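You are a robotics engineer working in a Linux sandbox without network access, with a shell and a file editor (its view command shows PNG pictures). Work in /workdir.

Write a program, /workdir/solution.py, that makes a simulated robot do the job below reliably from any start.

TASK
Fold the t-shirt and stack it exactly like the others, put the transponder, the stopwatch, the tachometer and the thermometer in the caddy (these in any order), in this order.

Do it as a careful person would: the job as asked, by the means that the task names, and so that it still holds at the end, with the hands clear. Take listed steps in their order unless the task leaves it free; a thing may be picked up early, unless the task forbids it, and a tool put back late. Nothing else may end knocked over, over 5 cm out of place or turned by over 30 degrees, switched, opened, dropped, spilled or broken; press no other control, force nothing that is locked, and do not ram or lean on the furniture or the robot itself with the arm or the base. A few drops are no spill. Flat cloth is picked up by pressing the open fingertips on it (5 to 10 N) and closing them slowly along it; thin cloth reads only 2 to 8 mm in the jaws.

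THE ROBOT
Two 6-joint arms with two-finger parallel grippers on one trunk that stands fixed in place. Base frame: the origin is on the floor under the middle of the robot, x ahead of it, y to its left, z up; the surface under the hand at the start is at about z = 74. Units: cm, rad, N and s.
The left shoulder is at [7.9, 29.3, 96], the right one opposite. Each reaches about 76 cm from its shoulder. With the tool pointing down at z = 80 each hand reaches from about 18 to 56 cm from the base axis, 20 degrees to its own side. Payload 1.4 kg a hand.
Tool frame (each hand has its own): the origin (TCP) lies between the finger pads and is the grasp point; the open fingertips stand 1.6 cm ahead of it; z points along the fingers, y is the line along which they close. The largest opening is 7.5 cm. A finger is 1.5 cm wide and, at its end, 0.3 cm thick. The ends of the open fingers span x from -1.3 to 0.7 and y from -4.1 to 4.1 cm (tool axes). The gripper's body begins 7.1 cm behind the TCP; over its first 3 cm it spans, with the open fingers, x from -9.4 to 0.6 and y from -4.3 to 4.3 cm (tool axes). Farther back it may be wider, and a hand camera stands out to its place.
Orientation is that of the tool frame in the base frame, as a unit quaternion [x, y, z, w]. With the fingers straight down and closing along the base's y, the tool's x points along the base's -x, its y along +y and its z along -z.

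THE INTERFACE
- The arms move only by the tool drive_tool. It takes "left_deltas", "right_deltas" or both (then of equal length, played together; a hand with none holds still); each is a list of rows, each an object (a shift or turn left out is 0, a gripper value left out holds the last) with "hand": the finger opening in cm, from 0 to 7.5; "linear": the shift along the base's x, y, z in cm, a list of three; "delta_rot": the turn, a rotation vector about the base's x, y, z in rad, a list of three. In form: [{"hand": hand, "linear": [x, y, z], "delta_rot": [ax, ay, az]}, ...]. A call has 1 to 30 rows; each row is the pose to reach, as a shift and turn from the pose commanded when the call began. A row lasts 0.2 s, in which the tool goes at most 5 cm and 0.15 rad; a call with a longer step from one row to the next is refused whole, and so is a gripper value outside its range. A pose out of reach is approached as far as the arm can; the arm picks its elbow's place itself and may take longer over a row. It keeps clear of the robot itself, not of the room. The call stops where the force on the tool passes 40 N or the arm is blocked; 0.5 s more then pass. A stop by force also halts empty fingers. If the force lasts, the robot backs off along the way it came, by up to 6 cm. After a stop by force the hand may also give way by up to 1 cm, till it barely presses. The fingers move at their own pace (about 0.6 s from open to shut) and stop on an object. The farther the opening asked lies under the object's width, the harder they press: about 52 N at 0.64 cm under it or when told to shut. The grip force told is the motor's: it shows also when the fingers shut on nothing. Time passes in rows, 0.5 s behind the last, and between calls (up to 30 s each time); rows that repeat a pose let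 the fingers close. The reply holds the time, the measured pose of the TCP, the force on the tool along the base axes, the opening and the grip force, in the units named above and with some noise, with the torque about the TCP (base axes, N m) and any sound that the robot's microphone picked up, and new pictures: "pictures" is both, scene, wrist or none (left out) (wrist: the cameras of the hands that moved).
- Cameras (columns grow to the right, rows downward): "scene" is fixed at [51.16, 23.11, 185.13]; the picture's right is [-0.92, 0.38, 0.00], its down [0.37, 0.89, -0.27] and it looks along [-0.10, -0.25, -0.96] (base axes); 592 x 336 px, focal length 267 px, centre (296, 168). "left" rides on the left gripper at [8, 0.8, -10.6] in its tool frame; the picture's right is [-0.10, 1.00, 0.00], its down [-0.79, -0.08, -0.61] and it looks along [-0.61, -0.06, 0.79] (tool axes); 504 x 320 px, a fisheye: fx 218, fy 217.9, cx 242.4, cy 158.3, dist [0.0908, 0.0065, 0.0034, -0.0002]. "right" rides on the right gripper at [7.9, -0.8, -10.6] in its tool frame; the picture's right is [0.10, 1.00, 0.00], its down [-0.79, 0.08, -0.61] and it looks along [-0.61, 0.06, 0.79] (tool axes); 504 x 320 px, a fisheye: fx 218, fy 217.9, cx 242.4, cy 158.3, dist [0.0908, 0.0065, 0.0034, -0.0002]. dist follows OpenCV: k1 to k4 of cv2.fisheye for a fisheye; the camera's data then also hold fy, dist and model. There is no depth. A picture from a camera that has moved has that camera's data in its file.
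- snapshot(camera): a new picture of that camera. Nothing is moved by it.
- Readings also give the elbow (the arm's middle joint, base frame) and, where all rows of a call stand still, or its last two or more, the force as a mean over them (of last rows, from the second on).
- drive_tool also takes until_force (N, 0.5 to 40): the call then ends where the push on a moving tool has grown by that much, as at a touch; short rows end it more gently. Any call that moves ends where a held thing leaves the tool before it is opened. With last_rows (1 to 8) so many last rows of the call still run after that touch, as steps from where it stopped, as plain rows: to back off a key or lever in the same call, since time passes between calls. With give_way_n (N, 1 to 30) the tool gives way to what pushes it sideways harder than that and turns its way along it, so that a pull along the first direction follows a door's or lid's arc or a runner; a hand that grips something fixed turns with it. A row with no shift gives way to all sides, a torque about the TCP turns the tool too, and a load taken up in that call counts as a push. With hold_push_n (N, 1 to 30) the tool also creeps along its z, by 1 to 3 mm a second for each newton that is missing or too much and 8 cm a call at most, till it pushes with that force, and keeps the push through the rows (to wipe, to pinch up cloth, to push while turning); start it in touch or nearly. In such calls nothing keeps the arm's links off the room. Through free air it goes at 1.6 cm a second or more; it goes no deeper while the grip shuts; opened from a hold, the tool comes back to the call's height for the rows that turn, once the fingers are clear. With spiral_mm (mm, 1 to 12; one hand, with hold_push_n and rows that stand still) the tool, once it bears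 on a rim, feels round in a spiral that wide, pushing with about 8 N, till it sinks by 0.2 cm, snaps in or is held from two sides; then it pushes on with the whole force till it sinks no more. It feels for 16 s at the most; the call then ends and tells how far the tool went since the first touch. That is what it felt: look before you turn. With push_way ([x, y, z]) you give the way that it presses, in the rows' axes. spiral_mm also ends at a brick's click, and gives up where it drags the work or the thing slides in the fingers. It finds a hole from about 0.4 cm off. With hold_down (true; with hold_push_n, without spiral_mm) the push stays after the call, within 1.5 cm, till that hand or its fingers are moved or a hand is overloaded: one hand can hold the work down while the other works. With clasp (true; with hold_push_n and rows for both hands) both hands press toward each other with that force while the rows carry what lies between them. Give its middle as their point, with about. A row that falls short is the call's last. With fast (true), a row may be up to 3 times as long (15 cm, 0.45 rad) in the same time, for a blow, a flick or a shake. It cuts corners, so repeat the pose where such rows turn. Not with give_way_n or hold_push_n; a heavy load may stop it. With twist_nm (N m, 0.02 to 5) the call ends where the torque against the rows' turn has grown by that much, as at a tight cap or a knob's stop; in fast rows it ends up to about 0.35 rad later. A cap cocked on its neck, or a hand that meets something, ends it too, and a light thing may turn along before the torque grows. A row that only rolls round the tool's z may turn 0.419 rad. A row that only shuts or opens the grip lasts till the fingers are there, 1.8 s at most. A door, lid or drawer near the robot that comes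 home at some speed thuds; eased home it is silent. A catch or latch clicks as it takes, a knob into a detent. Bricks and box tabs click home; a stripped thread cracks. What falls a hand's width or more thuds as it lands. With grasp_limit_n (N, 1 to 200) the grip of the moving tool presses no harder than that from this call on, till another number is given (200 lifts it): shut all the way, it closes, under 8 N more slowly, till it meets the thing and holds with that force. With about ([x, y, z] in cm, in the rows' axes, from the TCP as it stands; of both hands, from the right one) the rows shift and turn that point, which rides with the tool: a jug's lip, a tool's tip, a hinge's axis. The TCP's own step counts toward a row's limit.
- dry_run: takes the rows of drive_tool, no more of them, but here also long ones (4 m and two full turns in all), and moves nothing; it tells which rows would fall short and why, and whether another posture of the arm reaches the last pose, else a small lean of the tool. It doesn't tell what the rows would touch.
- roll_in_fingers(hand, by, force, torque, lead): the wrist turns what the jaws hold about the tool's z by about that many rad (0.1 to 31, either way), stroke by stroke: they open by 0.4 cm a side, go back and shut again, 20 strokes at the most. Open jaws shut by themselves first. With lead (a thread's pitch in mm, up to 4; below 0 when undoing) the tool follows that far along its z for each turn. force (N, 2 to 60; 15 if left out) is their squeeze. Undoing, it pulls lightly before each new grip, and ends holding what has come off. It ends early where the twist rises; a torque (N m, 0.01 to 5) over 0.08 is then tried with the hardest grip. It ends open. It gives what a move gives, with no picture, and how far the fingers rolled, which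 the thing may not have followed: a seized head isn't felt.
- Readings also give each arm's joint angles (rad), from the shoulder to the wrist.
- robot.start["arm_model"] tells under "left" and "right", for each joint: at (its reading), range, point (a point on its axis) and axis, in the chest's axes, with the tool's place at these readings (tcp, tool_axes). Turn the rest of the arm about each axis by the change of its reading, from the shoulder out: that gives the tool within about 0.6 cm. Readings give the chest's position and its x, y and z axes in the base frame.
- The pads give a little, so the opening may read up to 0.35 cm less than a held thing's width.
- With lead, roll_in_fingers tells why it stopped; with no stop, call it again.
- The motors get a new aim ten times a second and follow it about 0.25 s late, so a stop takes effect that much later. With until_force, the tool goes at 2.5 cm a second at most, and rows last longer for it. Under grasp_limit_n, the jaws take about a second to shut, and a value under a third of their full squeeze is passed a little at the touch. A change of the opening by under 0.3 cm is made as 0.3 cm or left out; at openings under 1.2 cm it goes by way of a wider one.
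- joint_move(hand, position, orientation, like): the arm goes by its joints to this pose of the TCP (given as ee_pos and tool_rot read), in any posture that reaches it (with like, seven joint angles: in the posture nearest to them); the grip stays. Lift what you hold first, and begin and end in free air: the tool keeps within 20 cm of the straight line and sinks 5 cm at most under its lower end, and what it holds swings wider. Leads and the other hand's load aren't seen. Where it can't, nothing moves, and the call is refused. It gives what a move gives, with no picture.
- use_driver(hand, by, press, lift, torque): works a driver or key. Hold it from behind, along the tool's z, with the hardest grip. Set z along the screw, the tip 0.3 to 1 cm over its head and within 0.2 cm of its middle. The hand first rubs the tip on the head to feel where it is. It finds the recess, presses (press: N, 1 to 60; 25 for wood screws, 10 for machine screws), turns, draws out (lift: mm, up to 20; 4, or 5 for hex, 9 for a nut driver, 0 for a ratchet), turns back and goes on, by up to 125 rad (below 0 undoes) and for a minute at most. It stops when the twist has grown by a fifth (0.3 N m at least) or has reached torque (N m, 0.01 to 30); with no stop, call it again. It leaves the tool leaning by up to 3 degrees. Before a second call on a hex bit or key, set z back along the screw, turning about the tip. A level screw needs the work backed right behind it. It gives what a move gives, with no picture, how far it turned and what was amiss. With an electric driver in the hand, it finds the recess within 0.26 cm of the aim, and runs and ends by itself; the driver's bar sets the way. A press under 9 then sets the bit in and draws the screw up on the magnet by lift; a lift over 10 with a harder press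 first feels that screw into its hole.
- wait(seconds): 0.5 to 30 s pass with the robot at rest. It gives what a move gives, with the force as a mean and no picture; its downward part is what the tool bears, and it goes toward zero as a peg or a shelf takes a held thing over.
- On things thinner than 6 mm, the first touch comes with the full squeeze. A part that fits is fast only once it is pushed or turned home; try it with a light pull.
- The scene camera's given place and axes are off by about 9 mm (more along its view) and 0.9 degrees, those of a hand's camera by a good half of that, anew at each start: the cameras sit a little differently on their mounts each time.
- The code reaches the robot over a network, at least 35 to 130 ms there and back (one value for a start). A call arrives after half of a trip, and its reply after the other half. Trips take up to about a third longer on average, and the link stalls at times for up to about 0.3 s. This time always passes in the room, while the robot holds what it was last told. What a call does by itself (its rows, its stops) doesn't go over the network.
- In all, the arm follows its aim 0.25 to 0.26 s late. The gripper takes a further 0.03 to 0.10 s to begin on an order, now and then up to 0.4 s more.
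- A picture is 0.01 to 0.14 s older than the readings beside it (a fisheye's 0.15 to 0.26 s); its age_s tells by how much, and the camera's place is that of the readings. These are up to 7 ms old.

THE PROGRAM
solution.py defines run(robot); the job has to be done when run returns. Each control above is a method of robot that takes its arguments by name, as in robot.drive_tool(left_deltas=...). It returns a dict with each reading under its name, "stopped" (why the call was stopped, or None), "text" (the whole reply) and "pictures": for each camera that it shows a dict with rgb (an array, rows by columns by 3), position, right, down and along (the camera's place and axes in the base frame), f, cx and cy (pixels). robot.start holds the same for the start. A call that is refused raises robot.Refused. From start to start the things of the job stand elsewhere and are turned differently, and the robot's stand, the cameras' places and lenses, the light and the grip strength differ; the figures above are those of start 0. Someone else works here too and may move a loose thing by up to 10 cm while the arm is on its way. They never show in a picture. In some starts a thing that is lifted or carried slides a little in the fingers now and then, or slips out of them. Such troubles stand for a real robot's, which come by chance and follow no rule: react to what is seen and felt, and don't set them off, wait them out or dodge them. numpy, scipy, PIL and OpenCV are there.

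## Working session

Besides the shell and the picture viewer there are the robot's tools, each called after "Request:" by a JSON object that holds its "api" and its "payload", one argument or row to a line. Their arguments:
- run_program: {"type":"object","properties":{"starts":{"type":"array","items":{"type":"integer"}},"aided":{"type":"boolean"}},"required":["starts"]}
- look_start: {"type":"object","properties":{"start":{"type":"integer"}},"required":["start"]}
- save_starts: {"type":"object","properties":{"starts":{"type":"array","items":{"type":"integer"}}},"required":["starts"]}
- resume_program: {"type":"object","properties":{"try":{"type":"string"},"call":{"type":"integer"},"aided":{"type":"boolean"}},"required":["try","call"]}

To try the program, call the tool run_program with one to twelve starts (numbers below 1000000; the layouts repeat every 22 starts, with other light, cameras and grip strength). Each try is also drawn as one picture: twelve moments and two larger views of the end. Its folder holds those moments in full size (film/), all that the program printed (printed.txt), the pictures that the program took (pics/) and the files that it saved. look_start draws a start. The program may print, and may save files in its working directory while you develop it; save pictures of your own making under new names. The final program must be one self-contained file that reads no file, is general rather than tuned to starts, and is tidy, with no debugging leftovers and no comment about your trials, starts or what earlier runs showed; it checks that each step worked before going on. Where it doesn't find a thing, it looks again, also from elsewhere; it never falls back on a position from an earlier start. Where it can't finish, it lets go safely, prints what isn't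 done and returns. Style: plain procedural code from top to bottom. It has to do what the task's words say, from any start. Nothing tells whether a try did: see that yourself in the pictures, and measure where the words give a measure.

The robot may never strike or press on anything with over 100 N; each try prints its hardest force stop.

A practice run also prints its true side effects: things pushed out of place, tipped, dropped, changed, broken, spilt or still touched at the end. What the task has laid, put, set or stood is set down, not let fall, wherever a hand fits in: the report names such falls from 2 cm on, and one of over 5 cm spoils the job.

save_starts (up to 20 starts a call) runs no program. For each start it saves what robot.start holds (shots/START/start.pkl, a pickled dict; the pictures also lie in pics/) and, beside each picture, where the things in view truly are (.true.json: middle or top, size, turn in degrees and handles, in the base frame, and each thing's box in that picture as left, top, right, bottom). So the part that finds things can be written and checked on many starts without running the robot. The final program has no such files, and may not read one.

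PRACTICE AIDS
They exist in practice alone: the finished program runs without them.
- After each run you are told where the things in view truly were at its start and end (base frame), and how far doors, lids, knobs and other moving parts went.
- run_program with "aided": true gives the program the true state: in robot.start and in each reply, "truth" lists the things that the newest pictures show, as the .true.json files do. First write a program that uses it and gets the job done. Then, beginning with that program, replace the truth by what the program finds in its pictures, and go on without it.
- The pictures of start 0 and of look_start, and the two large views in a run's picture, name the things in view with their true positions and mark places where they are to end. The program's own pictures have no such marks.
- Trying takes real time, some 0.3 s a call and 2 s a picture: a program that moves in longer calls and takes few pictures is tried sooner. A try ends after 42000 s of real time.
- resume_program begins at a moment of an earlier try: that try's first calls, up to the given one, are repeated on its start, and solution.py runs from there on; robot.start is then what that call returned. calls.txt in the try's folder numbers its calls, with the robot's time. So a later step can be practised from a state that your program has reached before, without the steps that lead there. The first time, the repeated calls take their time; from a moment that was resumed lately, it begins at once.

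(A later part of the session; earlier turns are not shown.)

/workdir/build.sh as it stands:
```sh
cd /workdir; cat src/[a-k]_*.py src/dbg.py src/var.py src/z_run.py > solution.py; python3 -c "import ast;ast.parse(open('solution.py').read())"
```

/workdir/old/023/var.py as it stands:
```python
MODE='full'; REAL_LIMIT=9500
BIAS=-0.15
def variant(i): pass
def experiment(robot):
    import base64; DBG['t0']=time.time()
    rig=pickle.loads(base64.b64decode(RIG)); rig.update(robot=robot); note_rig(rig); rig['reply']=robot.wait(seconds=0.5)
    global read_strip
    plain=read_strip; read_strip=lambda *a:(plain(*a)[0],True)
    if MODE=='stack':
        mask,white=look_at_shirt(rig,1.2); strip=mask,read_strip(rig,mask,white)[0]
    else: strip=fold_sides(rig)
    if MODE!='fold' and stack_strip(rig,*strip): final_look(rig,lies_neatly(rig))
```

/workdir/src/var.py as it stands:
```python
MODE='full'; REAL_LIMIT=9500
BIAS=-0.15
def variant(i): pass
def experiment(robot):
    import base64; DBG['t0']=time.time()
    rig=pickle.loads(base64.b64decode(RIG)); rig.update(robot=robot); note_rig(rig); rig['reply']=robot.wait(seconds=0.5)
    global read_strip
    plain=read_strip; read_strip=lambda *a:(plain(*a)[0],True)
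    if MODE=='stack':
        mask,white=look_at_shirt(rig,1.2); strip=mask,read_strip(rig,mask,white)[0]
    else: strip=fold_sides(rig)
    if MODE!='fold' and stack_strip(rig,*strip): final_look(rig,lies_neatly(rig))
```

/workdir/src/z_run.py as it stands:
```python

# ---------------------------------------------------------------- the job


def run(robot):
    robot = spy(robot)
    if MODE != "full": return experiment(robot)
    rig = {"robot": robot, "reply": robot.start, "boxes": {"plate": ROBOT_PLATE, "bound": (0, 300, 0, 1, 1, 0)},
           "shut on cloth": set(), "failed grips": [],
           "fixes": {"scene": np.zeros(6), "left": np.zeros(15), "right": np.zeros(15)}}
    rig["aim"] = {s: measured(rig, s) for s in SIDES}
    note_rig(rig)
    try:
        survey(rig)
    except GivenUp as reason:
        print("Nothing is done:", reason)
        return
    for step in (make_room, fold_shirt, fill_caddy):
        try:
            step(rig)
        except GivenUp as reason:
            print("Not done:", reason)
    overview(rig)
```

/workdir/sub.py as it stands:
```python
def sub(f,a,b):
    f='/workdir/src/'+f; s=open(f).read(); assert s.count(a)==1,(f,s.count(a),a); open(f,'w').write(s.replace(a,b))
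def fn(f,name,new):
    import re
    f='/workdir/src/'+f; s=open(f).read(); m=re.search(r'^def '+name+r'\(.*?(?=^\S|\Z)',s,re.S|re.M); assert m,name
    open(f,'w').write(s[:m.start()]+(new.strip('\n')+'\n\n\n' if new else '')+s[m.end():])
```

```bash
cd /workdir; cat src/f_room.py src/g_pinch.py src/dbg.py
```

```text
# ---------------------------------------------------------------- surveying the table

PILE_HALF, PILE_TOP, PILE_SKEW = np.array([11.4, 10.3]), TABLE + 4.1, 0.035
CADDY_HALF, CADDY_TOP = np.array([8.0, 8.0]), TABLE + 3.5
BASKET_TOP = TABLE + 8.5
ROBOT_PLATE = (4.0, 0.0, 0.0, 13.5, 43.0, 89.0)
CORNERS = np.array([[1, -1], [1, 1], [-1, 1], [-1, -1]])


class GivenUp(Exception):
    """A part of the job cannot be done."""


def at_height(point, z):
    return np.array([point[0], point[1], z], float)


def footprint(picture, name, top):
    """The cells on which something of this colour and height stands."""
    views = [plan_view(picture, z) for z in (TABLE + 0.6, top - 0.4)]
    if name == "dark":
        masks = [(rgb.max(2) < 72) & (rgb.max(2) > 0) & (np.ptp(rgb, axis=2) < 30) for rgb in views]
    else:
        masks = [colour_mask(rgb, name) for rgb in views]
    return np.logical_and(*(ndimage.binary_fill_holes(morph(mask, cv2.MORPH_CLOSE, 2)) for mask in masks))


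def fit_rectangle(mask, half, centre):
    """The frame of a rectangle near centre whose sides lie on the mask's edge, and the share of them that do."""
    model, edge = rim(CORNERS * half), rim(outline_of(mask))
    frame, weight = max((refined(model, edge, [*centre[:2], angle], (4, 3, 2, 1.5, 1, 1)) for angle in (0, 0.5, -0.5)),
                        key=lambda fit: fit[1].sum() - abs(fit[0][2]))
    return frame, weight.mean()


def find_pile(picture, near):
    for patch in patches(morph(footprint(picture, "cloth", PILE_TOP), cv2.MORPH_OPEN, 6), 250 / CELL ** 2):
        if value_at(patch, near):
            frame, share = fit_rectangle(patch, PILE_HALF, near)
            if share > 0.45:
                return (*frame[:2], frame[2] + PILE_SKEW, *PILE_HALF, PILE_TOP)
    return None


def find_caddy(picture):
    dark = footprint(picture, "dark", CADDY_TOP) & (PLAN[..., 0] > 18)
    fits = [fit_rectangle(morph(patch, cv2.MORPH_DILATE, 8) & dark, CADDY_HALF, PLAN[patch].mean(0))
            for patch in patches(morph(dark, cv2.MORPH_OPEN, 18), 120 / CELL ** 2)]
    frame, share = max(fits, key=lambda fit: fit[1], default=(None, 0))
    return (*frame, *CADDY_HALF, CADDY_TOP) if share > 0.55 else None


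def box_round(points, top):
    centre, size, degrees = cv2.minAreaRect(np.asarray(points, np.float32))
    return (*centre, np.radians(degrees), size[0] / 2, size[1] / 2, top)


def overview(rig):
    """Draws both hands in before the chest, where they hide neither the pile nor the caddy."""
    withdraw(rig, {s: pose_at(s, [21, 14 * SIGN[s], 103], -0.5 * SIGN[s]) for s in SIDES}, {s: 0 for s in SIDES})


def find_marks(pictures, fixes):
    """Outlines of the instruments and the pile's print, each from the first picture that shows it whole."""
    marks = {}
    for picture, name in itertools.product(pictures, MARK_HEIGHT):
        if name not in marks:
            outline = find_mark(corrected(picture, fixes[picture.get("side", "scene")]), name)
            if outline is not None:
                marks[name] = outline
    return marks


def survey(rig):
    """Calibrates the cameras against each other and finds the pile, the caddy and all that is in the way."""
    overview(rig)
    pictures = [raw_picture(rig, "scene"), rig["robot"].start["pictures"]["scene"]]
    places = {name: mark_place(name, outline) for name, outline in find_marks(pictures, rig["fixes"]).items()}
    instruments = [place for name, place in places.items() if name != "print"]
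    targets = {"left": np.mean(instruments, 0) if instruments else ARM_BASE["left"] + [45, 0, 0],
               "right": places.get("print", ARM_BASE["right"] + [20, 0, 0])}
    views = {"left": ((-16, -4, 26, 0), (-1, -4, 13, 0), (-6, -8, 14, 0.6), (-18, -2, 24, 0.25)),
             "right": ((1, 0, 29, 0), (1, 3, 16, 0), (4, 5, 20, -1.2), (13, 22, 25, 1.1))}
    for i in range(4):
        drive(rig, *free_way(rig, {s: pose_at(s, at_height(targets[s], TABLE) + views[s][i][:3], views[s][i][3])
                                   for s in SIDES}))
        pictures += [raw_picture(rig, s) for s in SIDES]
    places = {name: mark_place(name, outline) for name, outline in find_marks(pictures, rig["fixes"]).items()}
    if "print" not in places:
        raise GivenUp("the pile of folded shirts was not found")
    rig["fixes"] = calibrate(pictures, places)
    for name, outline in find_marks(pictures, rig["fixes"]).items():
        if name != "print":
            rig["boxes"][name] = box_round(outline, TABLE + 2)
    for picture in (corrected(p, rig["fixes"][p.get("side", "scene")]) for p in pictures):
        if "pile" not in rig["boxes"] and (box := find_pile(picture, places["print"] + [5.3, 0, 0])):
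            rig["boxes"]["pile"] = box
        if "caddy" not in rig["boxes"] and (box := find_caddy(picture)):
            rig["boxes"]["caddy"] = box
        if "basket" not in rig["boxes"]:
            for patch in patches(morph(footprint(picture, "basket", BASKET_TOP), cv2.MORPH_OPEN, 6), 2500)[:1]:
                rig["boxes"]["basket"] = box_round(PLAN[morph(patch, cv2.MORPH_DILATE, 7)], BASKET_TOP + 2)
    if not {"pile", "caddy"} <= set(rig["boxes"]):
        raise GivenUp("the pile or the caddy was not found")
    outermost = max(placed(np.array(box), CORNERS * box[3:5])[:, 1].max()
                    for name, box in rig["boxes"].items() if name not in ("plate", "bound"))
    rig["boxes"]["bound"] = (50, max(outermost, rig["boxes"]["caddy"][1] + 17) + 20, 0, 60, 20, 200)
    rig["middle"] = (rig["boxes"]["pile"][1] + PILE_HALF[1] + rig["boxes"]["caddy"][1] - CADDY_HALF[1]) / 2
    note_survey(rig)


def parked(rig, side):
    beside = rig["boxes"]["caddy"][1] + 4 if side == "left" else rig["boxes"]["pile"][1] - 2
    return pose_at(side, [22, beside, 101], 0)


def shirt_mask(rig, picture, height=0.5):
    """The cells that the loose shirt covers, and those of them that show its white print."""
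    rgb, pile = plan_view(picture, TABLE + height), np.array(rig["boxes"]["pile"])
    cloth = colour_mask(rgb, "cloth") & (PLAN[..., 1] > pile[1])
    for z in (TABLE, PILE_TOP):
        corners = [at_height(corner, z) for corner in placed(pile, CORNERS * (PILE_HALF + 1))]
        cloth &= ~covered(on_level(picture, project(picture, corners), TABLE + height))
    found = patches(morph(cloth, cv2.MORPH_OPEN, 2), 60 / CELL ** 2)
    if not found:
        return None, None
    sealed = morph(found[0], cv2.MORPH_CLOSE, 4)
    holes = ndimage.binary_fill_holes(sealed) & ~sealed
    mask = ndimage.binary_fill_holes(found[0] | sealed & morph(holes, cv2.MORPH_DILATE, 12))
    return mask, mask & ~cloth & (rgb.min(2) > 100)


def look_at_shirt(rig, height=0.5):
    """Parks the hands and looks at the loose shirt from above, or else with the hands' cameras."""
    withdraw(rig, {s: parked(rig, s) for s in SIDES})
    for camera in ("scene",) + SIDES:
        mask, white = shirt_mask(rig, take_picture(rig, camera), height)
        if mask is not None:
            note("LOOK", brief())
            return mask, white
    raise GivenUp("the shirt was not found")


# ---------------------------------------------------------------- pinching cloth

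CLOTH_IN_JAWS = 0.08
NEAREST_X = 20.5
# Kinds of pinch: how far inside the edge one finger presses, the opening, how much lower the other is, and the force.
SHEET = {"bite": 2.8, "gap": 5.2, "dip": 0.3, "force": 6, "pace": 1.2}
HEAP = {"bite": 3.2, "gap": 5.8, "dip": 0.4, "force": 6, "pace": 1.2}
LAYERS = {"bite": 2.6, "gap": 5.4, "dip": 0.0, "force": 7, "pace": 0.75}


def things_on_table(rig):
    return [box for name, box in rig["boxes"].items() if name != "plate"]


def table_gaps(rig, points):
    """How far points of the table are from the things that stand on it."""
    return box_gaps(things_on_table(rig), np.insert(np.asarray(points)[:, :2], 2, TABLE - 9, axis=1))


def edge_spot(rig, mask, target, kind, inward=None):
    """The point a bite inside the cloth's free edge where that is nearest to target, and the way inward there."""
    outline = outline_of(mask)
    crowding = np.maximum(2.2 - table_gaps(rig, outline), 0) + np.maximum(NEAREST_X - 1.5 - outline[:, 0], 0)
    point = outline[(np.linalg.norm(outline - target[:2], axis=1) + 9 * crowding).argmin()]
    way = unit(PLAN[mask & (np.linalg.norm(PLAN - point, axis=2) < 5)].mean(0) - point)
    return clear_spot(rig, point + kind["bite"] * way, angle_of(way) if inward is None else inward, kind)


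def clear_spot(rig, point, inward, kind):
    """The spot with its way inward turned till the outer finger comes down clear of other things."""
    point, angles = at_height(point, TOUCH_LEVEL), inward + 0.2 * np.arange(-7, 8)
    outer = np.array([point - kind["gap"] * level(angle) for angle in angles])
    crowding = np.maximum(2.2 - table_gaps(rig, outer), 0) + np.maximum(NEAREST_X - 3 - outer[:, 0], 0)
    return point, angles[(np.abs(angles - inward) + 2 * crowding).argmin()]


def held(point, yaw, travel=0.0, lead=0.0):
    """A wish for fingertips at the point, with the hand leaning ahead of them along the direction of travel."""
    return np.asarray(point, float), tool_axes(yaw, lead, travel + np.pi)


def plan_pinch(rig, spots, kind, turns=None, square=1.0):
    """Axes for pinching each hand's spot that leave its wrist room for the turn to come, and their cost."""
    def wishes(side):
        (point, inward), spin = spots[side], turns[side] if turns else 0
        for roll in wrapped(inward + np.array([0.5, -0.5]) * np.pi - bearing(side, point)):
            wish = held(point - 1.5 * (kind["dip"] > 0) * level(inward), roll + bearing(side, point), inward,
                        -kind["dip"] / kind["gap"])
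            yield wish, (max(abs(roll) - 1.7, 0) ** 2 + 0.5 * max(abs(roll + spin) - 1.7, 0) ** 2 + 0.03 * roll ** 2
                         + failed_before(rig, (point, wish[1])))

    best = (None, np.inf)
    choices = sorted(itertools.product(*map(wishes, spots)), key=lambda choice: sum(c[1] for c in choice))
    for lean, choice in itertools.product((0, 0.8), choices):
        strain, wished = sum(c[1] for c in choice), {s: c[0] for s, c in zip(spots, choice)}
        if strain + 0.15 + lean < best[1]:
            seeds = {s: (point, leaned(s, point, axes, lean)[0]) for s, (point, axes) in wished.items()}
            poses, cost = arranged(rig, wished, seeds, even=7, square=square)
            best = min(best, ({s: poses[s][1] for s in spots}, strain + cost), key=lambda plan: plan[1])
    return best


def holding(rig):
    return [s for s in SIDES if s in rig["shut on cloth"] and opening(rig, s) > CLOTH_IN_JAWS]


def let_go(rig, ways, gap=3.5):
    """Opens the fingers, strokes the edge that they held along each hand's way, and takes them up."""
    rig["shut on cloth"] -= set(ways)
    ends = {}
    for s, way in ways.items():
        tip = true_tip(rig, s)
        end = np.maximum(tip + way + 2 * UP, [min(tip[0], NEAREST_X), -np.inf, 0])
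        ends[s] = end + max(3.5 - box_gaps(things_on_table(rig), [end])[0], 0) * UP
    path = [{s: (ends[s], rig["aim"][s][1]) for s in ways},
            {s: (np.maximum(ends[s] + 8 * UP, [NEAREST_X + 1, -np.inf, 0]), rig["aim"][s][1]) for s in ways}]
    drive(rig, stage(hands=dict.fromkeys(ways, gap)), *way_through(rig, path, (2.2, 4.5)))


def pinch(rig, spots, plan, kind):
    """Presses one fingertip on each spot and draws the other toward it from outside. True if all hands hold cloth."""
    def at(height, width, force=0.0):
        poses = {}
        for s in sides:
            (point, inward), closing = spots[s], plan[s][:, 1] * np.sign(plan[s][:, 1] @ level(spots[s][1]))
            point = (point + (deeper * level(inward) - closing * [1, 1, 0] * width / 2) * (kind["dip"] > 0)
                     + (height + abs(closing[2]) * width / 2) * UP)
            poses[s] = aimed(rig, s, tip_pose(point, plan[s]), force)
        return poses, {s: width for s in sides}

    note("PINCH", {s: (spots[s][0][:2], round(spots[s][1], 2), plan[s][:, 2].round(2).tolist(), round(yaw_of(plan[s]), 2)) for s in spots})
    sides, gap, deeper = list(spots), kind["gap"], 0
    approach = free_way(rig, *at(11, gap))
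    for deeper in (0, 1.3):
        force = kind["force"] + 1.5 * deeper
        if not (drive(rig, *approach, stage(*at(3, gap), step=2.1), stage(*at(0, gap), step=1.1),
                      stage(*at(0, gap, force), step=2))
                and all(true_tip(rig, s)[2] < spots[s][0][2] + 2.3 + kind["dip"] / 2 for s in sides)
                and drive(rig, *[stage(*at(0, width, force)) for width in np.linspace(gap, 0, int(gap / kind["pace"]) + 1)[1:]],
                          stage(hands={s: 0 for s in sides}))):
            break
        rig["shut on cloth"] |= set(sides)
        sides, approach = [s for s in spots if s not in holding(rig)], []
        if not sides:
            return True
    rig["failed grips"] += [(spots[s][0], plan[s]) for s in sides]
    let_go(rig, {s: -3 * level(spots[s][1]) for s in spots})
    return False


def put_down(rig):
    """After a slip or a stop: lowers into the free space whatever the hands still hold up, and lets go."""
    sides = [s for s in holding(rig) if true_tip(rig, s)[2] > TABLE + 12]
    if len(sides) == 1:
        let_go(rig, {OTHER[sides[0]]: 0})
        drive(rig, stage({OTHER[sides[0]]: parked(rig, OTHER[sides[0]])}))
    if sides:
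        across = {s: rig["middle"] + 10 * SIGN[s] * (len(sides) - 1) for s in sides}
        glide(rig, [{s: held([x, across[s], z], bearing(s, [x, across[s]])) for s in sides}
                    for x, z in ((52, max(true_tip(rig, sides[0])[2], TABLE + 30)), (32, TABLE + 5))], 4.8)
    let_go(rig, dict.fromkeys(sides or SIDES, 0))


import builtins, pickle, time, types, traceback, zlib
np.set_printoptions(precision=1, suppress=True, linewidth=170, legacy='1.25')
DBG = dict(t0=time.time(), n=0, truth=None)
def note(*a):
    if a[0] in ('RELAY', 'MATCH'): DBG['folded'] = a[0] == 'RELAY' and a[1] == 'fold'
    with open('log.txt', 'a') as f: builtins.print(*a, file=f)
def spy(robot):
    DBG['start'] = robot.start; variant(layout_id(robot) if robot.start.get('truth') and MODE=='full' else 0)
    def wrap(name):
        def call(**k):
            r = getattr(robot, name)(**k); DBG['calls'] = DBG.get('calls', 0) + 1
            if name == 'dry_run':
                if 'every row' not in r['text']: note('DRY', r['text'][:150])
                return r
            DBG['n'] += 1
            who = '/'.join(f.name for f in traceback.extract_stack()[:-1] if f.filename == spy.__code__.co_filename and f.name not in ('run', 'drive', 'main', 'fold_shirt', 'raw_picture', 'take_picture', '<dictcomp>', '<listcomp>'))
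            extra = [l[:170] for l in r['text'].split('\n') if not l.startswith(('left_', 'right_', 'chest', 't:', 'stops so')) and 'joints allow' not in l]
            line = f"#{DBG['n']} t={r.get('t')} real={time.time()-DBG['t0']:.0f} {who}"
            for s in SIDES:
                if s + '_deltas' in k:
                    line += f" {s[0].upper()}{np.array(r[s+'_ee_pos'])} F{np.array(r[s+'_ft_force']).round().astype(int)} g{r[s+'_finger_gap']}/{r[s+'_finger_force']:.0f}"
            note(line, ' !! ' + str(extra) if extra and name != 'snapshot' else '')
            for x in r.get('truth') or []:
                if 'own_corners' in x and x['name'].startswith('orange') and r['pictures']: DBG['truth'] = x
            save(dict(r, who=who, n=DBG['n'], args=k, call=DBG['calls'], **({'rig': {a: b for a, b in DBG['rig'].items() if a not in ('robot', 'reply')}} if name == 'snapshot' and 'middle' in DBG['rig'] else {}))); DBG['last'] = r
            if r.get('t'): DBG['t'] = r['t']
            if name == 'snapshot' and k['camera'] == 'scene' and time.time() - DBG['t0'] > REAL_LIMIT - 1200 * ('open_up' in who) and not DBG.get('folded') and 'stack' not in who and 'neatly' not in who and 'peek' not in who and 'caddy' not in who: raise GivenUp('time')
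            return r
        return call
    def save(r):
        r = dict(r, pictures={c: dict(p, rgb=cv2.imencode('.png', p['rgb'], [cv2.IMWRITE_PNG_COMPRESSION, 1])[1]) for c, p in r['pictures'].items()})
        with open('log.pkl', 'ab') as f: pickle.dump(r, f)
    save(dict(robot.start, who='start', n=0, args={}))
    return types.SimpleNamespace(start=robot.start, Refused=robot.Refused, **{n: wrap(n) for n in ('drive_tool', 'snapshot', 'wait', 'dry_run', 'joint_move')})

LAYOUTS={0: {'transponder': [40.1, 29.0], 'stopwatch': [51.9, 40.1], 'tachometer': [40.3, 39.9], 'thermometer': [63.9, 26.0]}, 1: {'transponder': [51.3, 25.2], 'stopwatch': [44.9, 30.3], 'tachometer': [53.6, 36.7], 'thermometer': [60.6, 24.1]}, 2: {'transponder': [43.2, 30.4], 'stopwatch': [44.0, 40.7], 'tachometer': [52.8, 39.0], 'thermometer': [61.3, 30.1]}, 3: {'transponder': [44.0, 33.5], 'stopwatch': [55.4, 50.1], 'tachometer': [51.2, 43.2], 'thermometer': [59.4, 32.2]}, 4: {'transponder': [64.3, 21.9], 'stopwatch': [55.1, 39.6], 'tachometer': [42.2, 31.2], 'thermometer': [48.8, 25.7]}, 5: {'transponder': [46.2, 33.2], 'stopwatch': [59.9, 41.8], 'tachometer': [47.4, 55.3], 'thermometer': [57.7, 32.3]}, 6: {'transponder': [43.4, 28.9], 'stopwatch': [53.9, 34.3], 'tachometer': [62.2, 32.8], 'thermometer': [51.7, 26.2]}, 7: {'transponder': [41.6, 33.4], 'stopwatch': [50.6, 48.0], 'tachometer': [49.7, 37.9], 'thermometer': [53.9, 29.7]}, 8: {'transponder': [53.3, 21.9], 'stopwatch': [47.3, 41.0], 'tachometer': [47.1, 32.0], 'thermometer': [62.6, 22.6]}, 9: {'transponder': [47.8, 36.0], 'stopwatch': [43.4, 45.5], 'tachometer': [43.8, 53.5], 'thermometer': [61.8, 34.0]}, 10: {'transponder': [43.1, 40.7], 'stopwatch': [44.0, 50.7], 'tachometer': [66.4, 47.5], 'thermometer': [52.1, 35.9]}, 11: {'transponder':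 [51.3, 21.9], 'stopwatch': [69.4, 28.3], 'tachometer': [43.7, 43.1], 'thermometer': [59.5, 22.5]}, 12: {'transponder': [45.9, 30.0], 'stopwatch': [44.7, 37.9], 'tachometer': [66.9, 32.7], 'thermometer': [53.4, 23.9]}, 13: {'transponder': [41.9, 23.9], 'stopwatch': [52.1, 37.2], 'tachometer': [65.7, 27.5], 'thermometer': [48.0, 23.3]}, 14: {'transponder': [56.2, 19.4], 'stopwatch': [47.8, 42.8], 'tachometer': [51.5, 33.6], 'thermometer': [61.8, 23.6]}, 15: {'transponder': [42.2, 29.0], 'stopwatch': [47.4, 44.8], 'tachometer': [57.9, 39.3], 'thermometer': [49.7, 28.8]}, 16: {'transponder': [44.6, 36.3], 'stopwatch': [62.5, 38.0], 'tachometer': [42.8, 50.6], 'thermometer': [52.1, 33.4]}, 17: {'transponder': [47.2, 23.6], 'stopwatch': [52.3, 41.1], 'tachometer': [55.1, 31.9], 'thermometer': [56.5, 19.5]}, 18: {'transponder': [45.7, 36.2], 'stopwatch': [46.4, 50.7], 'tachometer': [63.7, 41.1], 'thermometer': [62.3, 32.1]}, 19: {'transponder': [47.6, 34.7], 'stopwatch': [43.3, 43.0], 'tachometer': [55.9, 48.2], 'thermometer': [58.5, 35.2]}, 20: {'transponder': [44.9, 24.9], 'stopwatch': [68.3, 37.4], 'tachometer': [44.5, 34.4], 'thermometer': [53.0, 24.9]}, 21: {'transponder': [48.0, 25.8], 'stopwatch': [56.1, 42.5], 'tachometer': [50.1, 33.9], 'thermometer': [68.3, 23.1]}}
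def layout_id(robot):
    T={x['name']:x for x in robot.start['truth']}
    return min(LAYOUTS,key=lambda i:np.mean([np.linalg.norm(np.subtract(T[n]['centre'][:2],p)) for n,p in LAYOUTS[i].items() if n in T]))
def brief():
    t=DBG['truth']
    return t and ' '.join(f"{n}{np.array(p)}" for n,p in zip('ABCDN',t['own_corners']+[t['neck']]))+f" top {t['top_z']} open {t['lies_open']}"

def note_survey(rig):
    T={x['name']:x for x in (DBG['start'].get('truth') or [])[::-1]}
    for n,b in rig['boxes'].items():
        t=T.get({'pile':'folded club t-shirt'}.get(n,n))
        if n!='plate': note('BOX',n,np.array(b),t and ('err',np.array(b[:2])-t['centre'][:2],round((np.degrees(b[2])-t['yaw']+45)%90-45,1)))
def note_match(frame,agreement,mask,white,face_up):
    note('MATCH',frame.round(2).tolist(),'agree',round(float(agreement),2),'area',area_of(mask),'white',area_of(white),face_up)
def peek(rig):
    for c in ('scene','left','right'): rig['robot'].snapshot(camera=c)
    note('PEEK',brief()); return True
def final_look(rig,neat):
    note('END',neat,brief(),DBG['truth'] and DBG['truth']['corners'],[(x['centre'],x['yaw']) for x in DBG['last'].get('truth') or [] if x['name'].startswith('folded')])
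def note_rig(rig): DBG['rig']=rig
def note_items(rig,names,*a):
    T={x['name']:x for x in DBG['last'].get('truth') or []}
    note('ITEMS',*a,*[f"{n[:3]}{np.array(rig['boxes'][n][:2])}"+(f"e{np.array(rig['boxes'][n][:2])-T[n]['centre'][:2]}a{(np.degrees(rig['boxes'][n][2])-T[n]['yaw']+90*(n=='transponder'))%180-90:.0f}t{T[n]['tilt']}" if n in T else '') for n in sorted(names)+['caddy']*(not a)])
```

```bash
cd /workdir; cat src/k_items.py; cat n5.py
```

```text
# ---------------------------------------------------------------- the instruments

HALF_SIZE = {"tachometer": (3.2, 1.7), "transponder": (1.7, 1.3), "thermometer": (3.3, 1.4), "stopwatch": (2.6, 2.4)}
SLOTS = {"transponder": (3.6, -4.1), "thermometer": (3.2, 2.0), "stopwatch": (-2.6, -3.9), "tachometer": (-3.2, 3.2)}
CARRY_HEIGHT = 4.6


def locate_instruments(rig, picture):
    """Updates the boxes of the instruments that the picture shows whole, and gives their names."""
    outlines = {name: find_mark(picture, name) for name in SLOTS}
    outlines = {name: outline for name, outline in outlines.items() if outline is not None}
    for name, outline in outlines.items():
        _, _, angle, length, width, top = box_round(outline, TABLE + 2)
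        if name == "stopwatch":
            display = morph(covered(outline), cv2.MORPH_ERODE, 3) & ~colour_mask(plan_view(picture, TABLE + 1), name)
            for patch in patches(display, 20)[:1]:
                angle, width, length = box_round(PLAN[patch], top)[2:5]
        rig["boxes"][name] = (*hull_centre(outline), angle + np.pi / 2 * (width > length), *HALF_SIZE[name], top)
    return set(outlines)


def look_at_instruments(rig):
    """Finds the instruments and the caddy from above, or else with the left hand's camera. Gives the names seen."""
    overview(rig)
    picture = take_picture(rig, "scene")
    rig["boxes"]["caddy"] = caddy = find_caddy(picture) or rig["boxes"]["caddy"]
    seen = locate_instruments(rig, picture)
    for x, y, z in ((caddy[0] - 4, -3, 22), (38, -6, 24), (50, -9, 20), (46, 3, 18), (40, -30, 26)):
        if len(seen) < len(SLOTS):
            drive(rig, *free_way(rig, {"left": pose_at("left", [x, caddy[1] + y, TABLE + z])}, {"left": 7.5}, 2))
            seen |= locate_instruments(rig, take_picture(rig, "left"))
    note_items(rig, seen)
    return seen


def boxes_beside(rig, name):
    """All that an instrument and the fingers on it have to keep clear of, with the caddy as its four walls."""
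    caddy = np.array(rig["boxes"]["caddy"])
    walls = [(*placed(caddy, 7.8 * level(angle)[:2]), caddy[2] + angle, 0.2, 8, CADDY_TOP)
             for angle in np.pi / 2 * np.arange(4)]
    return [box for other, box in rig["boxes"].items() if other not in (name, "caddy")] + walls


def hand_corners(pose, gap):
    """The two fingertips and the corners of the gripper's body at this opening."""
    half = [(-0.3, gap / 2 + 0.35, 1.6), (0, gap / 2 + 2.7, -6.4), (-8, gap / 2 + 2.7, -6.4), (-9.4, 4.3, -7.1),
            (-9.4, 4.3, -10.1)]
    return pose[0] + np.array([(x, sign * y, z) for x, y, z in half for sign in (1, -1)]) @ pose[1].T


def plan_grip(rig, name):
    """How to grip an instrument: the fingertips' point, the tool's axes, their tilt aside, and the opening; or None."""
    box, others, best = rig["boxes"][name], boxes_beside(rig, name), (np.inf, None)
    near_end = 0.55 * box[3] * level(box[2]) * np.sign(level(box[2]) @ (ARM_BASE["left"] - at_height(box, TABLE)))
    for tilt, spare, quarter, skew, lean in itertools.product((0, 0.17, -0.17, 0.3, -0.3), (2.6, 1.5), range(4),
                                                              0.18 * np.arange(-4, 5), 0.12 * np.arange(-2, 8)):
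        width = 2 * box[4 - quarter % 2]
        gap = min(width / np.cos(skew) + abs(skew) + spare, 7.5)
        cost = ((1 if name == "stopwatch" else 4) * skew ** 2 + 2 * (lean - 0.05) ** 2 - 2 * min(lean, 0) + 18 * tilt ** 2
                + 0.1 * width + 2 * max(width - 4.8, 0) + 0.6 * (2.6 - spare))
        axes = tool_axes(box[2] + quarter * np.pi / 2 + skew, lean) @ turn([tilt, 0, 0])
        point = (at_height(box, TOUCH_LEVEL + abs(tilt) * width / 2) + 1.5 * axes[2, 1] * axes[:, 1] * [1, 1, 0]
                 + near_end * (lean > 0.4 and box[3] > 3 and quarter % 2 == 0))
        pose = tip_pose(point, axes)
        q, margin = joints_for("left", pose[0] - rig["fixes"]["left"][12:], axes)
        if margin > 0.03 and cost < best[0]:
            corners = np.vstack([hand_corners(pose, gap), hand_corners(pose, width)[:2]])
            cost += (0.03 * q[5] ** 2 + 3 * max(EASY_ELBOW - q[2], 0) + 20 * max(0.12 - margin, 0) + failed_before(rig, pose)
                     + 3 * (np.maximum(1.2 - box_gaps(others, corners), 0) ** 2).sum()
                     + 9 * max(0.6 - box_gaps([rig["boxes"]["bound"]], corners).min(), 0)
                     + 2 * (np.maximum(0.8 - room_gaps(others, arm_balls("left", pose)), 0) ** 2).sum())
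            best = min(best, (cost, (point, axes, tilt, gap)), key=lambda option: option[0])
    return best[1]


def left_at(rig, point, axes, height=0.0, force=0.0):
    return {"left": aimed(rig, "left", tip_pose(point + height * UP, axes), force)}


def touch_down(rig, point, axes, force=2.0):
    """Lowers the left fingertips lightly onto the point from just above it. False if they meet something else."""
    point = point + np.clip(point - true_tip(rig, "left"), -1, 1) * [0.6, 0.6, 0]
    return (drive(rig, stage(left_at(rig, point, axes, 0.2), step=0.9), stage(left_at(rig, point, axes, 0, force), hold=1))
            and true_tip(rig, "left")[2] < point[2] + 1)


def open_and_rise(rig, gap):
    point, axes = true_tip(rig, "left"), rig["aim"]["left"][1]
    drive(rig, stage(hands={"left": min(gap, 7.5)}, hold=1), stage(shifted(rig, ["left"], 4.5 * UP), step=1.5),
          stage(left_at(rig, point + max(30 - point[0], 0) * level(0), axes, 14)), grasp_limit_n=200)


def take_instrument(rig, name):
    """The left hand looks closely at an instrument, grips it and lifts it. Gives axes that hold it level, or None."""
    seen = False
    for distance in (9, 13, 9):
        plan = plan_grip(rig, name)
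        if plan is None:
            return None
        point, axes, _, gap = plan
        above = point - distance * axes[:, 2]
        above[1] -= max(2.5 - box_gaps([rig["boxes"]["bound"]], hand_corners(tip_pose(above, axes), 7.5)).min(), 0)
        drive(rig, *free_way(rig, left_at(rig, above, axes), {"left": 7.5}))
        seen = name in locate_instruments(rig, take_picture(rig, "left"))
        if seen and np.linalg.norm(point[:2] - rig["boxes"][name][:2]) < 2.5:
            break
    point, axes, tilt, gap = plan_grip(rig, name) or plan
    note_items(rig, [name], "GRIP", seen, axes[:, 2].round(2).tolist(), round(wrapped(yaw_of(axes) - rig["boxes"][name][2]), 2), tilt)
    if not seen and not failed_before(rig, tip_pose(point, axes)):
        rig["failed grips"].append(tip_pose(point, axes))
        return None
    force = 3.5 if any(np.linalg.norm(place - point) < 4 for place, _ in rig["failed grips"]) else 2
    if (drive(rig, stage(hands={"left": gap}), stage(left_at(rig, point, axes, 4), step=2, hold=1))
            and touch_down(rig, point, axes, force) and drive(rig, stage(hands={"left": 0}, hold=1), grasp_limit_n=30)
            and 1.2 < opening(rig, "left") < gap - 0.7
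            and drive(rig, stage(left_at(rig, at_height(point, TOUCH_LEVEL), axes, CARRY_HEIGHT), step=1.7))):
        return axes @ turn([-tilt, 0, 0])
    rig["failed grips"].append(tip_pose(point, axes))
    open_and_rise(rig, gap)
    return None


def set_down(rig, axes, point, yaw):
    """Carries the instrument low to this point and lowers it there, or just beside it. False if there is no room."""
    start, caddy = at_height(true_tip(rig, "left"), TOUCH_LEVEL), rig["boxes"]["caddy"]
    aside = np.minimum(start, [np.inf, start[1] + box_gaps([rig["boxes"]["bound"]], [start])[0] - 11, np.inf])
    inward, height = unit(at_height(caddy, point[2]) - point), CARRY_HEIGHT + 0.7 * (box_gaps([caddy], [start, point]).min() < 0)
    stages = [stage(left_at(rig, place, axes, height), step=2) for place in (start, aside)]
    axes = turn((yaw - yaw_of(axes)) * UP) @ axes
    if box_gaps([caddy], [point])[0] < 0 < box_gaps([caddy], [start])[0]:
        gate = at_height(placed(np.array(caddy), [CADDY_HALF[0] + 4, 0]), CADDY_TOP + 3.3)
        stages.append(stage(left_at(rig, gate, axes), step=2.5))
    for place in point + np.outer([0, 1, -0.8], inward):
        if (drive(rig, *stages, stage(left_at(rig, place, axes, height), step=2.5, hold=1))
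                and touch_down(rig, place, axes) or opening(rig, "left") < 1.2):
            note("SET", point, true_tip(rig, "left"))
            return True
        stages = []
    return False


def set_aside(rig, name, axes):
    spot = free_spot(rig, name)[0]
    set_down(rig, axes, at_height(spot, TOUCH_LEVEL), spot[2])
    open_and_rise(rig, opening(rig, "left") + 2)


def room_round(rig, name, frames):
    """The gaps that an instrument in each of these frames, with the fingers beside it, leaves to all else."""
    (length, width), others = HALF_SIZE[name], boxes_beside(rig, name)
    points = np.vstack([rim(CORNERS * [length + 0.5, width])[0], CORNERS * [0.8, width + 1.2]])
    return np.array([box_gaps(others, np.insert(placed(frame, points), 2, TABLE - 9, axis=1)).min() for frame in frames])


def free_spot(rig, name):
    """The place for an instrument, within easy reach and out of the shirt's way, with most room round it; and that room."""
    frames = np.array([[x, y, bearing("left", (x, y))] for x in np.arange(rig["boxes"]["caddy"][0] + 12, 63)
                       for y in rig["middle"] + np.arange(31, 56)])
    gaps = np.minimum(room_round(rig, name, frames) - 0.5, box_gaps([rig["boxes"]["bound"]], frames) - 6.5)
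    best = np.argmax(np.minimum(gaps, 2.5) - 0.02 * np.linalg.norm(frames[:, :2] - rig["boxes"][name][:2], axis=1)
                     - 0.15 * np.maximum(np.linalg.norm(frames[:, :2] - ARM_BASE["left"][:2], axis=1) - 50, 0))
    return frames[best], gaps[best]


def free_slot(rig, name):
    """The place in the caddy, near the instrument's own, where it lies clear of the walls and the others."""
    caddy, places = np.array(rig["boxes"]["caddy"]), np.mgrid[-4.8:5:0.4, -4.8:3.7:0.4].reshape(2, -1).T
    gaps = room_round(rig, name, np.insert(placed(caddy, places), 2, caddy[2] + np.pi / 2, axis=1))
    return placed(caddy, places[np.argmax(np.minimum(gaps, 0.9) - 0.15 * np.linalg.norm(places - SLOTS[name], axis=1))])


def make_room(rig):
    """Moves aside the instruments that lie where the shirt will be spread."""
    for _ in range(5):
        seen = look_at_instruments(rig)
        edges = {name: placed(np.array(rig["boxes"][name]), CORNERS * HALF_SIZE[name])[:, 1].min() for name in seen}
        names = [name for name in seen if edges[name] < rig["middle"] + 28 and free_spot(rig, name)[1] > 0.5]
        if not names:
            return
        name = min(names, key=edges.get)
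        axes = take_instrument(rig, name)
        if axes is not None:
            set_aside(rig, name, axes)


def overhang(rig, name):
    """How far an instrument reaches out over the caddy's floor; below 0 it lies inside."""
    ends = placed(np.array(rig["boxes"][name]), CORNERS * [HALF_SIZE[name][0] + 0.7 * (name == "thermometer"), 0.5])
    return np.abs(seen_from(np.array(rig["boxes"]["caddy"]), ends)).max() - CADDY_HALF[0]


def fill_caddy(rig):
    """Puts the instruments in the caddy; one that is gripped at a slant is first set down nearer and gripped anew."""
    tries, drifts, last = dict.fromkeys(SLOTS, 0), [np.zeros(2)], {}
    while True:
        seen = look_at_instruments(rig)
        drifts += [rig["boxes"][name][:2] - place[:2] for name, place in last.items()
                   if name in seen and np.linalg.norm(rig["boxes"][name][:2] - place[:2]) < 2.5] * 2
        outside = [name for name in SLOTS if name not in seen or overhang(rig, name) > 0.15 * tries[name] - 0.15]
        names, last = [name for name in outside if name in seen and tries[name] < 7], {}
        if not names:
            break
        name = min(names, key=tries.get)
        tries[name] += 1
        axes, caddy = take_instrument(rig, name), np.array(rig["boxes"]["caddy"])
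        if axes is None:
            continue
        slot = at_height(free_slot(rig, name) - np.mean(drifts, 0), TOUCH_LEVEL + 0.4)
        if -0.38 < axes[2, 0] < 0.05 and set_down(rig, axes, slot, caddy[2] + np.pi / 2):
            last = {name: true_tip(rig, "left")}
            open_and_rise(rig, opening(rig, "left") + 1.4)
        else:
            set_aside(rig, name, axes)
    if outside:
        raise GivenUp("not in the caddy: " + ", ".join(outside))


# decisions of the policy on logged looks
from view6 import *
D=[o for o in pickle.load(open('v/ds2.pkl','rb')) if re.match(sys.argv[1],o['tag'])]
ims=[]; places={}; import time; T=[]; ns['note_match']=lambda *a:None
if '-v' in sys.argv: ns['note']=print
for o in D:
    rig=dict(o['rig']); rig['failed grips']=[]; rig['boxes']={k:v for k,v in rig['boxes'].items() if k not in SLOTS}; rig['aim']={s:parked(rig,s) for s in SIDES}
    key,n=o['tag'].split('#'); rig['place']=places[key]=places[key] if key in places else best_place(rig); t0=time.time()
    run,st=key.split('.'); txt=open(f'runs/0{run}_start{st}/log.txt').read(); i=txt.index(f'#{n} '); last=re.findall(r'^(?:RELAY (\w+)|LENGTH)',txt[:i],re.M)[-1:] or ['']
    if 'STRIP' in txt[i:txt.index('\n#',i) if '\n#' in txt[i:] else None] and '-s' not in sys.argv: continue
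    angle={'side':rig['place'][2],'fold':rig['place'][2],'top':np.pi/2,'hem':-np.pi/2}.get(last[0])
    if '-v' in sys.argv: print(o['tag'])
    lay=next_lay(rig,o['mask'],o['white'],[(last[0] or 'open',False)],angle)
    im,to=canvas(rig,o['pic'],2.3); T.append(time.time()-t0)
    for c,p in zip('ABCDN',o['truth']['own_corners']+[o['truth']['neck']]): cv2.putText(im,c,to(p),0,0.3,(255,255,0))
    for s,(p,a) in lay['spots'].items() if lay else []:
        c=(0,255,0) if s=='left' else (255,0,0); cv2.circle(im,to(p),3,c,-1); cv2.line(im,to(p),to(p-4.8*level(a)),c)
    cv2.putText(im,o['tag'],(3,10),0,0.35,(0,0,0)); cv2.putText(im,f"{lay['name']}{'*'*int(lay['over'])} {lay['cost']:.1f}" if lay else 'open',(30,139),0,0.42,(0,0,200)); ims.append(im)
sheet(ims,13); print(np.mean(T),max(T)); os.system(f"cp v/s.png v/{os.environ.get('O','s0')}.png")
```

```bash
cd /workdir; export OMP_NUM_THREADS=1; python - <<'E'
from sub import *
sub('z_run.py','"shut on cloth": set(), "failed grips": [],','"shut on cloth": set(), "failed grips": [], "lays left": 80,')
sub('var.py',"rig.update(robot=robot);","rig.update(robot=robot); rig['lays left']=80;")
E
sh build.sh; O=s1 python n5.py '23\.(37#228|41#160|42#117|43#361|39#115|37#457|39#129|41#240|41#247|36#84|39#67|41#100)$' -v 2>&1 | cut -c1-220
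```

```text
23.36#84
CLEAN {'hem corner': [4, 4], 'hem fold': [4, 4], 'sleeve': [3.6, 3.5], 'shoulder': [0.0, 0.7], 'yoke': [0.0, 0.5], 'shoulder fold': [0.0, 0.5]}
OPTION side False 4.42 twist 2.22 travel 3.26 plan 0.4
OPTION top True 3.7 twist 0.49 travel 3.14 plan 0.15
23.37#228
CLEAN {'hem corner': [0.5, 0.9], 'hem fold': [0.5, 0.9], 'sleeve': [2.3, 0.0], 'shoulder': [0.0, 0.0], 'yoke': [0.0, 0.0], 'shoulder fold': [0.0, 0.0]}
OPTION side False 3.54 twist 1.79 travel 3.32 plan 0.2
OPTION hem False 3.37 twist 0.02 travel 3.14 plan 0.14
23.37#457
CLEAN {'hem corner': [4, 4], 'hem fold': [4, 4], 'sleeve': [4, 4], 'shoulder': [2.8, 2.9], 'yoke': [2.9, 2.4], 'shoulder fold': [3.1, 3.2]}
OPTION hem True 5.37 twist -0.14 travel 3.14 plan 0.39
23.39#67
CLEAN {'hem corner': [4, 4], 'hem fold': [4, 4], 'sleeve': [2.6, 3.5], 'shoulder': [0.0, 0.0], 'yoke': [0.0, 0.0], 'shoulder fold': [0.0, 0.0]}
OPTION side False 5.36 twist 2.26 travel 3.38 plan 0.4
OPTION top True 3.22 twist 0.43 travel 3.14 plan 0.07
23.39#115
CLEAN {'hem corner': [2.9, 0.0], 'hem fold': [1.6, 0.0], 'sleeve': [4, 4], 'shoulder': [3.2, 1.7], 'yoke': [1.6, 1.2], 'shoulder fold': [1.4, 1.2]}
OPTION hem True 3.72 twist -0.13 travel 3.14 plan 0.29
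23.39#129
CLEAN {'hem corner': [1.9, 3.5], 'hem fold': [1.8, 3.9], 'sleeve': [2.9, 4], 'shoulder': [4, 4], 'yoke': [4, 4], 'shoulder fold': [4, 4]}
OPTION hem True 4.18 twist -0.38 travel 3.14 plan 0.39
23.41#100
CLEAN {'hem corner': [0.0, 2.0], 'hem fold': [0.9, 1.2], 'sleeve': [0.5, 4], 'shoulder': [0.0, 0.8], 'yoke': [0.0, 0.0], 'shoulder fold': [0.0, 0.0]}
OPTION side True 3.0 twist 0.2 travel 3.32 plan 1.02
OPTION top False 3.42 twist 1.48 travel 3.14 plan 0.26
23.41#160
CLEAN {'hem corner': [0.9, 0.4], 'hem fold': [0.9, 0.4], 'sleeve': [2.4, 0.0], 'shoulder': [0.9, 0.9], 'yoke': [0.9, 0.9], 'shoulder fold': [0.9, 0.9]}
OPTION side True 3.7 twist 2.02 travel 3.32 plan 5.09
OPTION side False 4.17 twist 1.85 travel 3.32 plan 0.55
OPTION hem False 4.14 twist 0.05 travel 3.14 plan 0.18
23.41#240
CLEAN {'hem corner': [0.0, 0.3], 'hem fold': [0.0, 0.3], 'sleeve': [4, 4], 'shoulder': [4, 3.7], 'yoke': [4, 4], 'shoulder fold': [4, 4]}
OPTION hem True 2.12 twist 0.08 travel 3.14 plan 0.88
23.41#247
CLEAN {'hem corner': [0.0, 0.5], 'hem fold': [0.0, 0.5], 'sleeve': [4, 4], 'shoulder': [4, 3.5], 'yoke': [4, 4], 'shoulder fold': [4, 4]}
OPTION hem True 2.21 twist 0.07 travel 3.14 plan 0.68
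23.42#117
CLEAN {'hem corner': [0.0, 0.5], 'hem fold': [0.0, 0.5], 'sleeve': [1.4, 0.0], 'shoulder': [0.1, 0.2], 'yoke': [0.1, 0.2], 'shoulder fold': [0.1, 0.2]}
OPTION side True 2.67 twist 1.8 travel 3.26 plan 15.54
OPTION top True 3.48 twist -0.04 travel 3.14 plan 0.45
23.43#361
CLEAN {'hem corner': [0.0, 0.8], 'hem fold': [0.0, 0.8], 'sleeve': [4, 0.6], 'shoulder': [4, 3.5], 'yoke': [4, 4], 'shoulder fold': [4, 4]}
OPTION hem False 2.3 twist 0.04 travel 3.14 plan 0.16
0.3313179612159729 0.8081350326538086
```

View /workdir/v/s1.png

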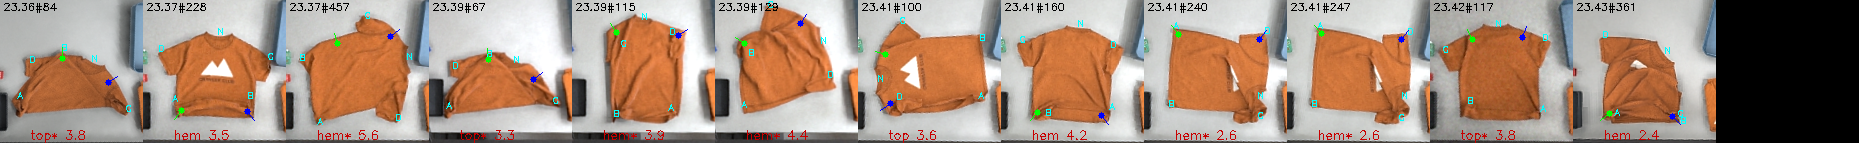

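```bash
cd /workdir; cat view6.py; cat summ.py
```

```text
# view6.py run cols scale start:n,n ... calibrated plan views with the pinches that followed
from replay import *
import re,os
ns=program(); globals().update({k:v for k,v in ns.items() if not k.startswith('__')})
def states(run,st):
    f=f'v/st_{run}_{st}.pkl'
    if not os.path.exists(f):
        L=load(f'runs/{run}_start{st}'); last=[r for r in L if 'rig' in r]
        rig=dict(last[-1]['rig']) if last else surveyed(ns,L)[0]; rig.pop('robot',0); rig.pop('reply',0)
        pickle.dump((rig,{r['n']:dict(pic=corrected(r['pictures']['scene'],rig['fixes']['scene']),truth=shirt(r),who=r['who']) for r in L if 'scene' in r['pictures']}),open(f,'wb'))
    return pickle.load(open(f,'rb'))
def canvas(rig,pic,k,z=74.5,mid=None,x0=14,x1=76,w=31):
    mid=rig['middle'] if mid is None else mid
    X,Y=np.meshgrid(np.arange(x1,x0,-1/k),mid+np.arange(w,-w,-1/k),indexing='ij')
    im=np.clip(sample(balanced(pic),project(pic,np.dstack([X,Y,X*0+z])))[...,::-1]*1.3,0,255).astype(np.uint8).copy()
    return im,lambda p:(int((mid+w-p[1])*k),int((x1-p[0])*k))
def sheet(ims,c):
    ims=ims+[0*ims[0]]*(-len(ims)%c); cv2.imwrite('v/s.png',np.vstack([np.hstack(ims[i:i+c]) for i in range(0,len(ims),c)]))
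if __name__=='__main__':
  run=sys.argv[1]; ims=[]
  for a in sys.argv[4:]:
    st,b=a.split(':'); rig,S=states(run,int(st)); txt=open(f'runs/{run}_start{st}/log.txt').read()
    for n in (map(int,b.split(',')) if b else [n for n in S if 'look_at_shirt' in S[n]['who']][1:]):
        im,to=canvas(rig,S[n]['pic'],float(sys.argv[3])); t=S[n]['truth']
        if t:
            for c,p in zip('ABCDN',t['own_corners']+[t['neck']]): cv2.circle(im,to(p),2,(255,255,0),-1); cv2.putText(im,c,to(p),0,0.45,(255,255,0))
        m=re.search(r'^PINCH.*',txt[txt.index(f'#{n} '):],re.M)
        for p in re.findall(r'array\(\[ *([-\d.]+) *, *([-\d.]+) *\]\), ([-\d.]+)',m.group(0)) if m else []:
            p=np.array(p,float); cv2.circle(im,to(p),3,(0,255,0),-1); cv2.line(im,to(p),to(p-4.8*level(p[2])),(0,255,0))
        cv2.putText(im,f"{st}#{n}",(3,15),0,0.5,(0,0,0)); ims.append(im)
  sheet(ims,int(sys.argv[2]))
import sys,re
# compact flow of a run's log
run=sys.argv[1]
for s in sys.argv[2:]:
    out=[]
    for l in open(f'runs/{run}_start{s}/log.txt'):
        l=l.strip()
        if l.startswith('#'):
            n=l.split()[0]; who=l.split()[3]
            if '!!' in l and 'caddy' not in who: out.append(f"{n}!{'/'.join(who.split('/')[-2:])}:"+re.sub(r"; the commanded.*|\(the readings.*|out of reach, approached as far as the arm can|\(1 is at the shoulder\)|[\[\]']","",l.split('!!')[1])[:70])
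            last=n
            if 'caddy' not in who and 'overview' not in who: t=l.split()[1:3]
        elif l.startswith('LOOK'): out.append(f"|{last}")
        elif l.startswith('MATCH'): w=l.split(); out.append(f"a{float(w[3][:-1])%6.283:.1f} A{float(w[7]):.0f}{'U' if w[-1]=='True' else ''}")
        elif l.startswith('LENGTH'): out.append('L%.0f'%float(l.split()[1]))
        elif l.startswith('RELAY'): out.append(l.split()[1].upper()+'*'*l.endswith('True'))
        elif l.startswith('FLAT'): w=re.findall(r'[\d.]+',l); float(w[0])<60 and out.append('f'+','.join(f'{float(x):.0f}' for x in w))
        elif l.startswith(('STRIP','STACK')): out.append(l.split()[0])
        elif l.startswith(('JUTS','PRINT','REFUSED')): out.append(l[:40])
        elif l.startswith('END'): out.append(l[:9])
    print(s,':',' '.join(out),*t)
```

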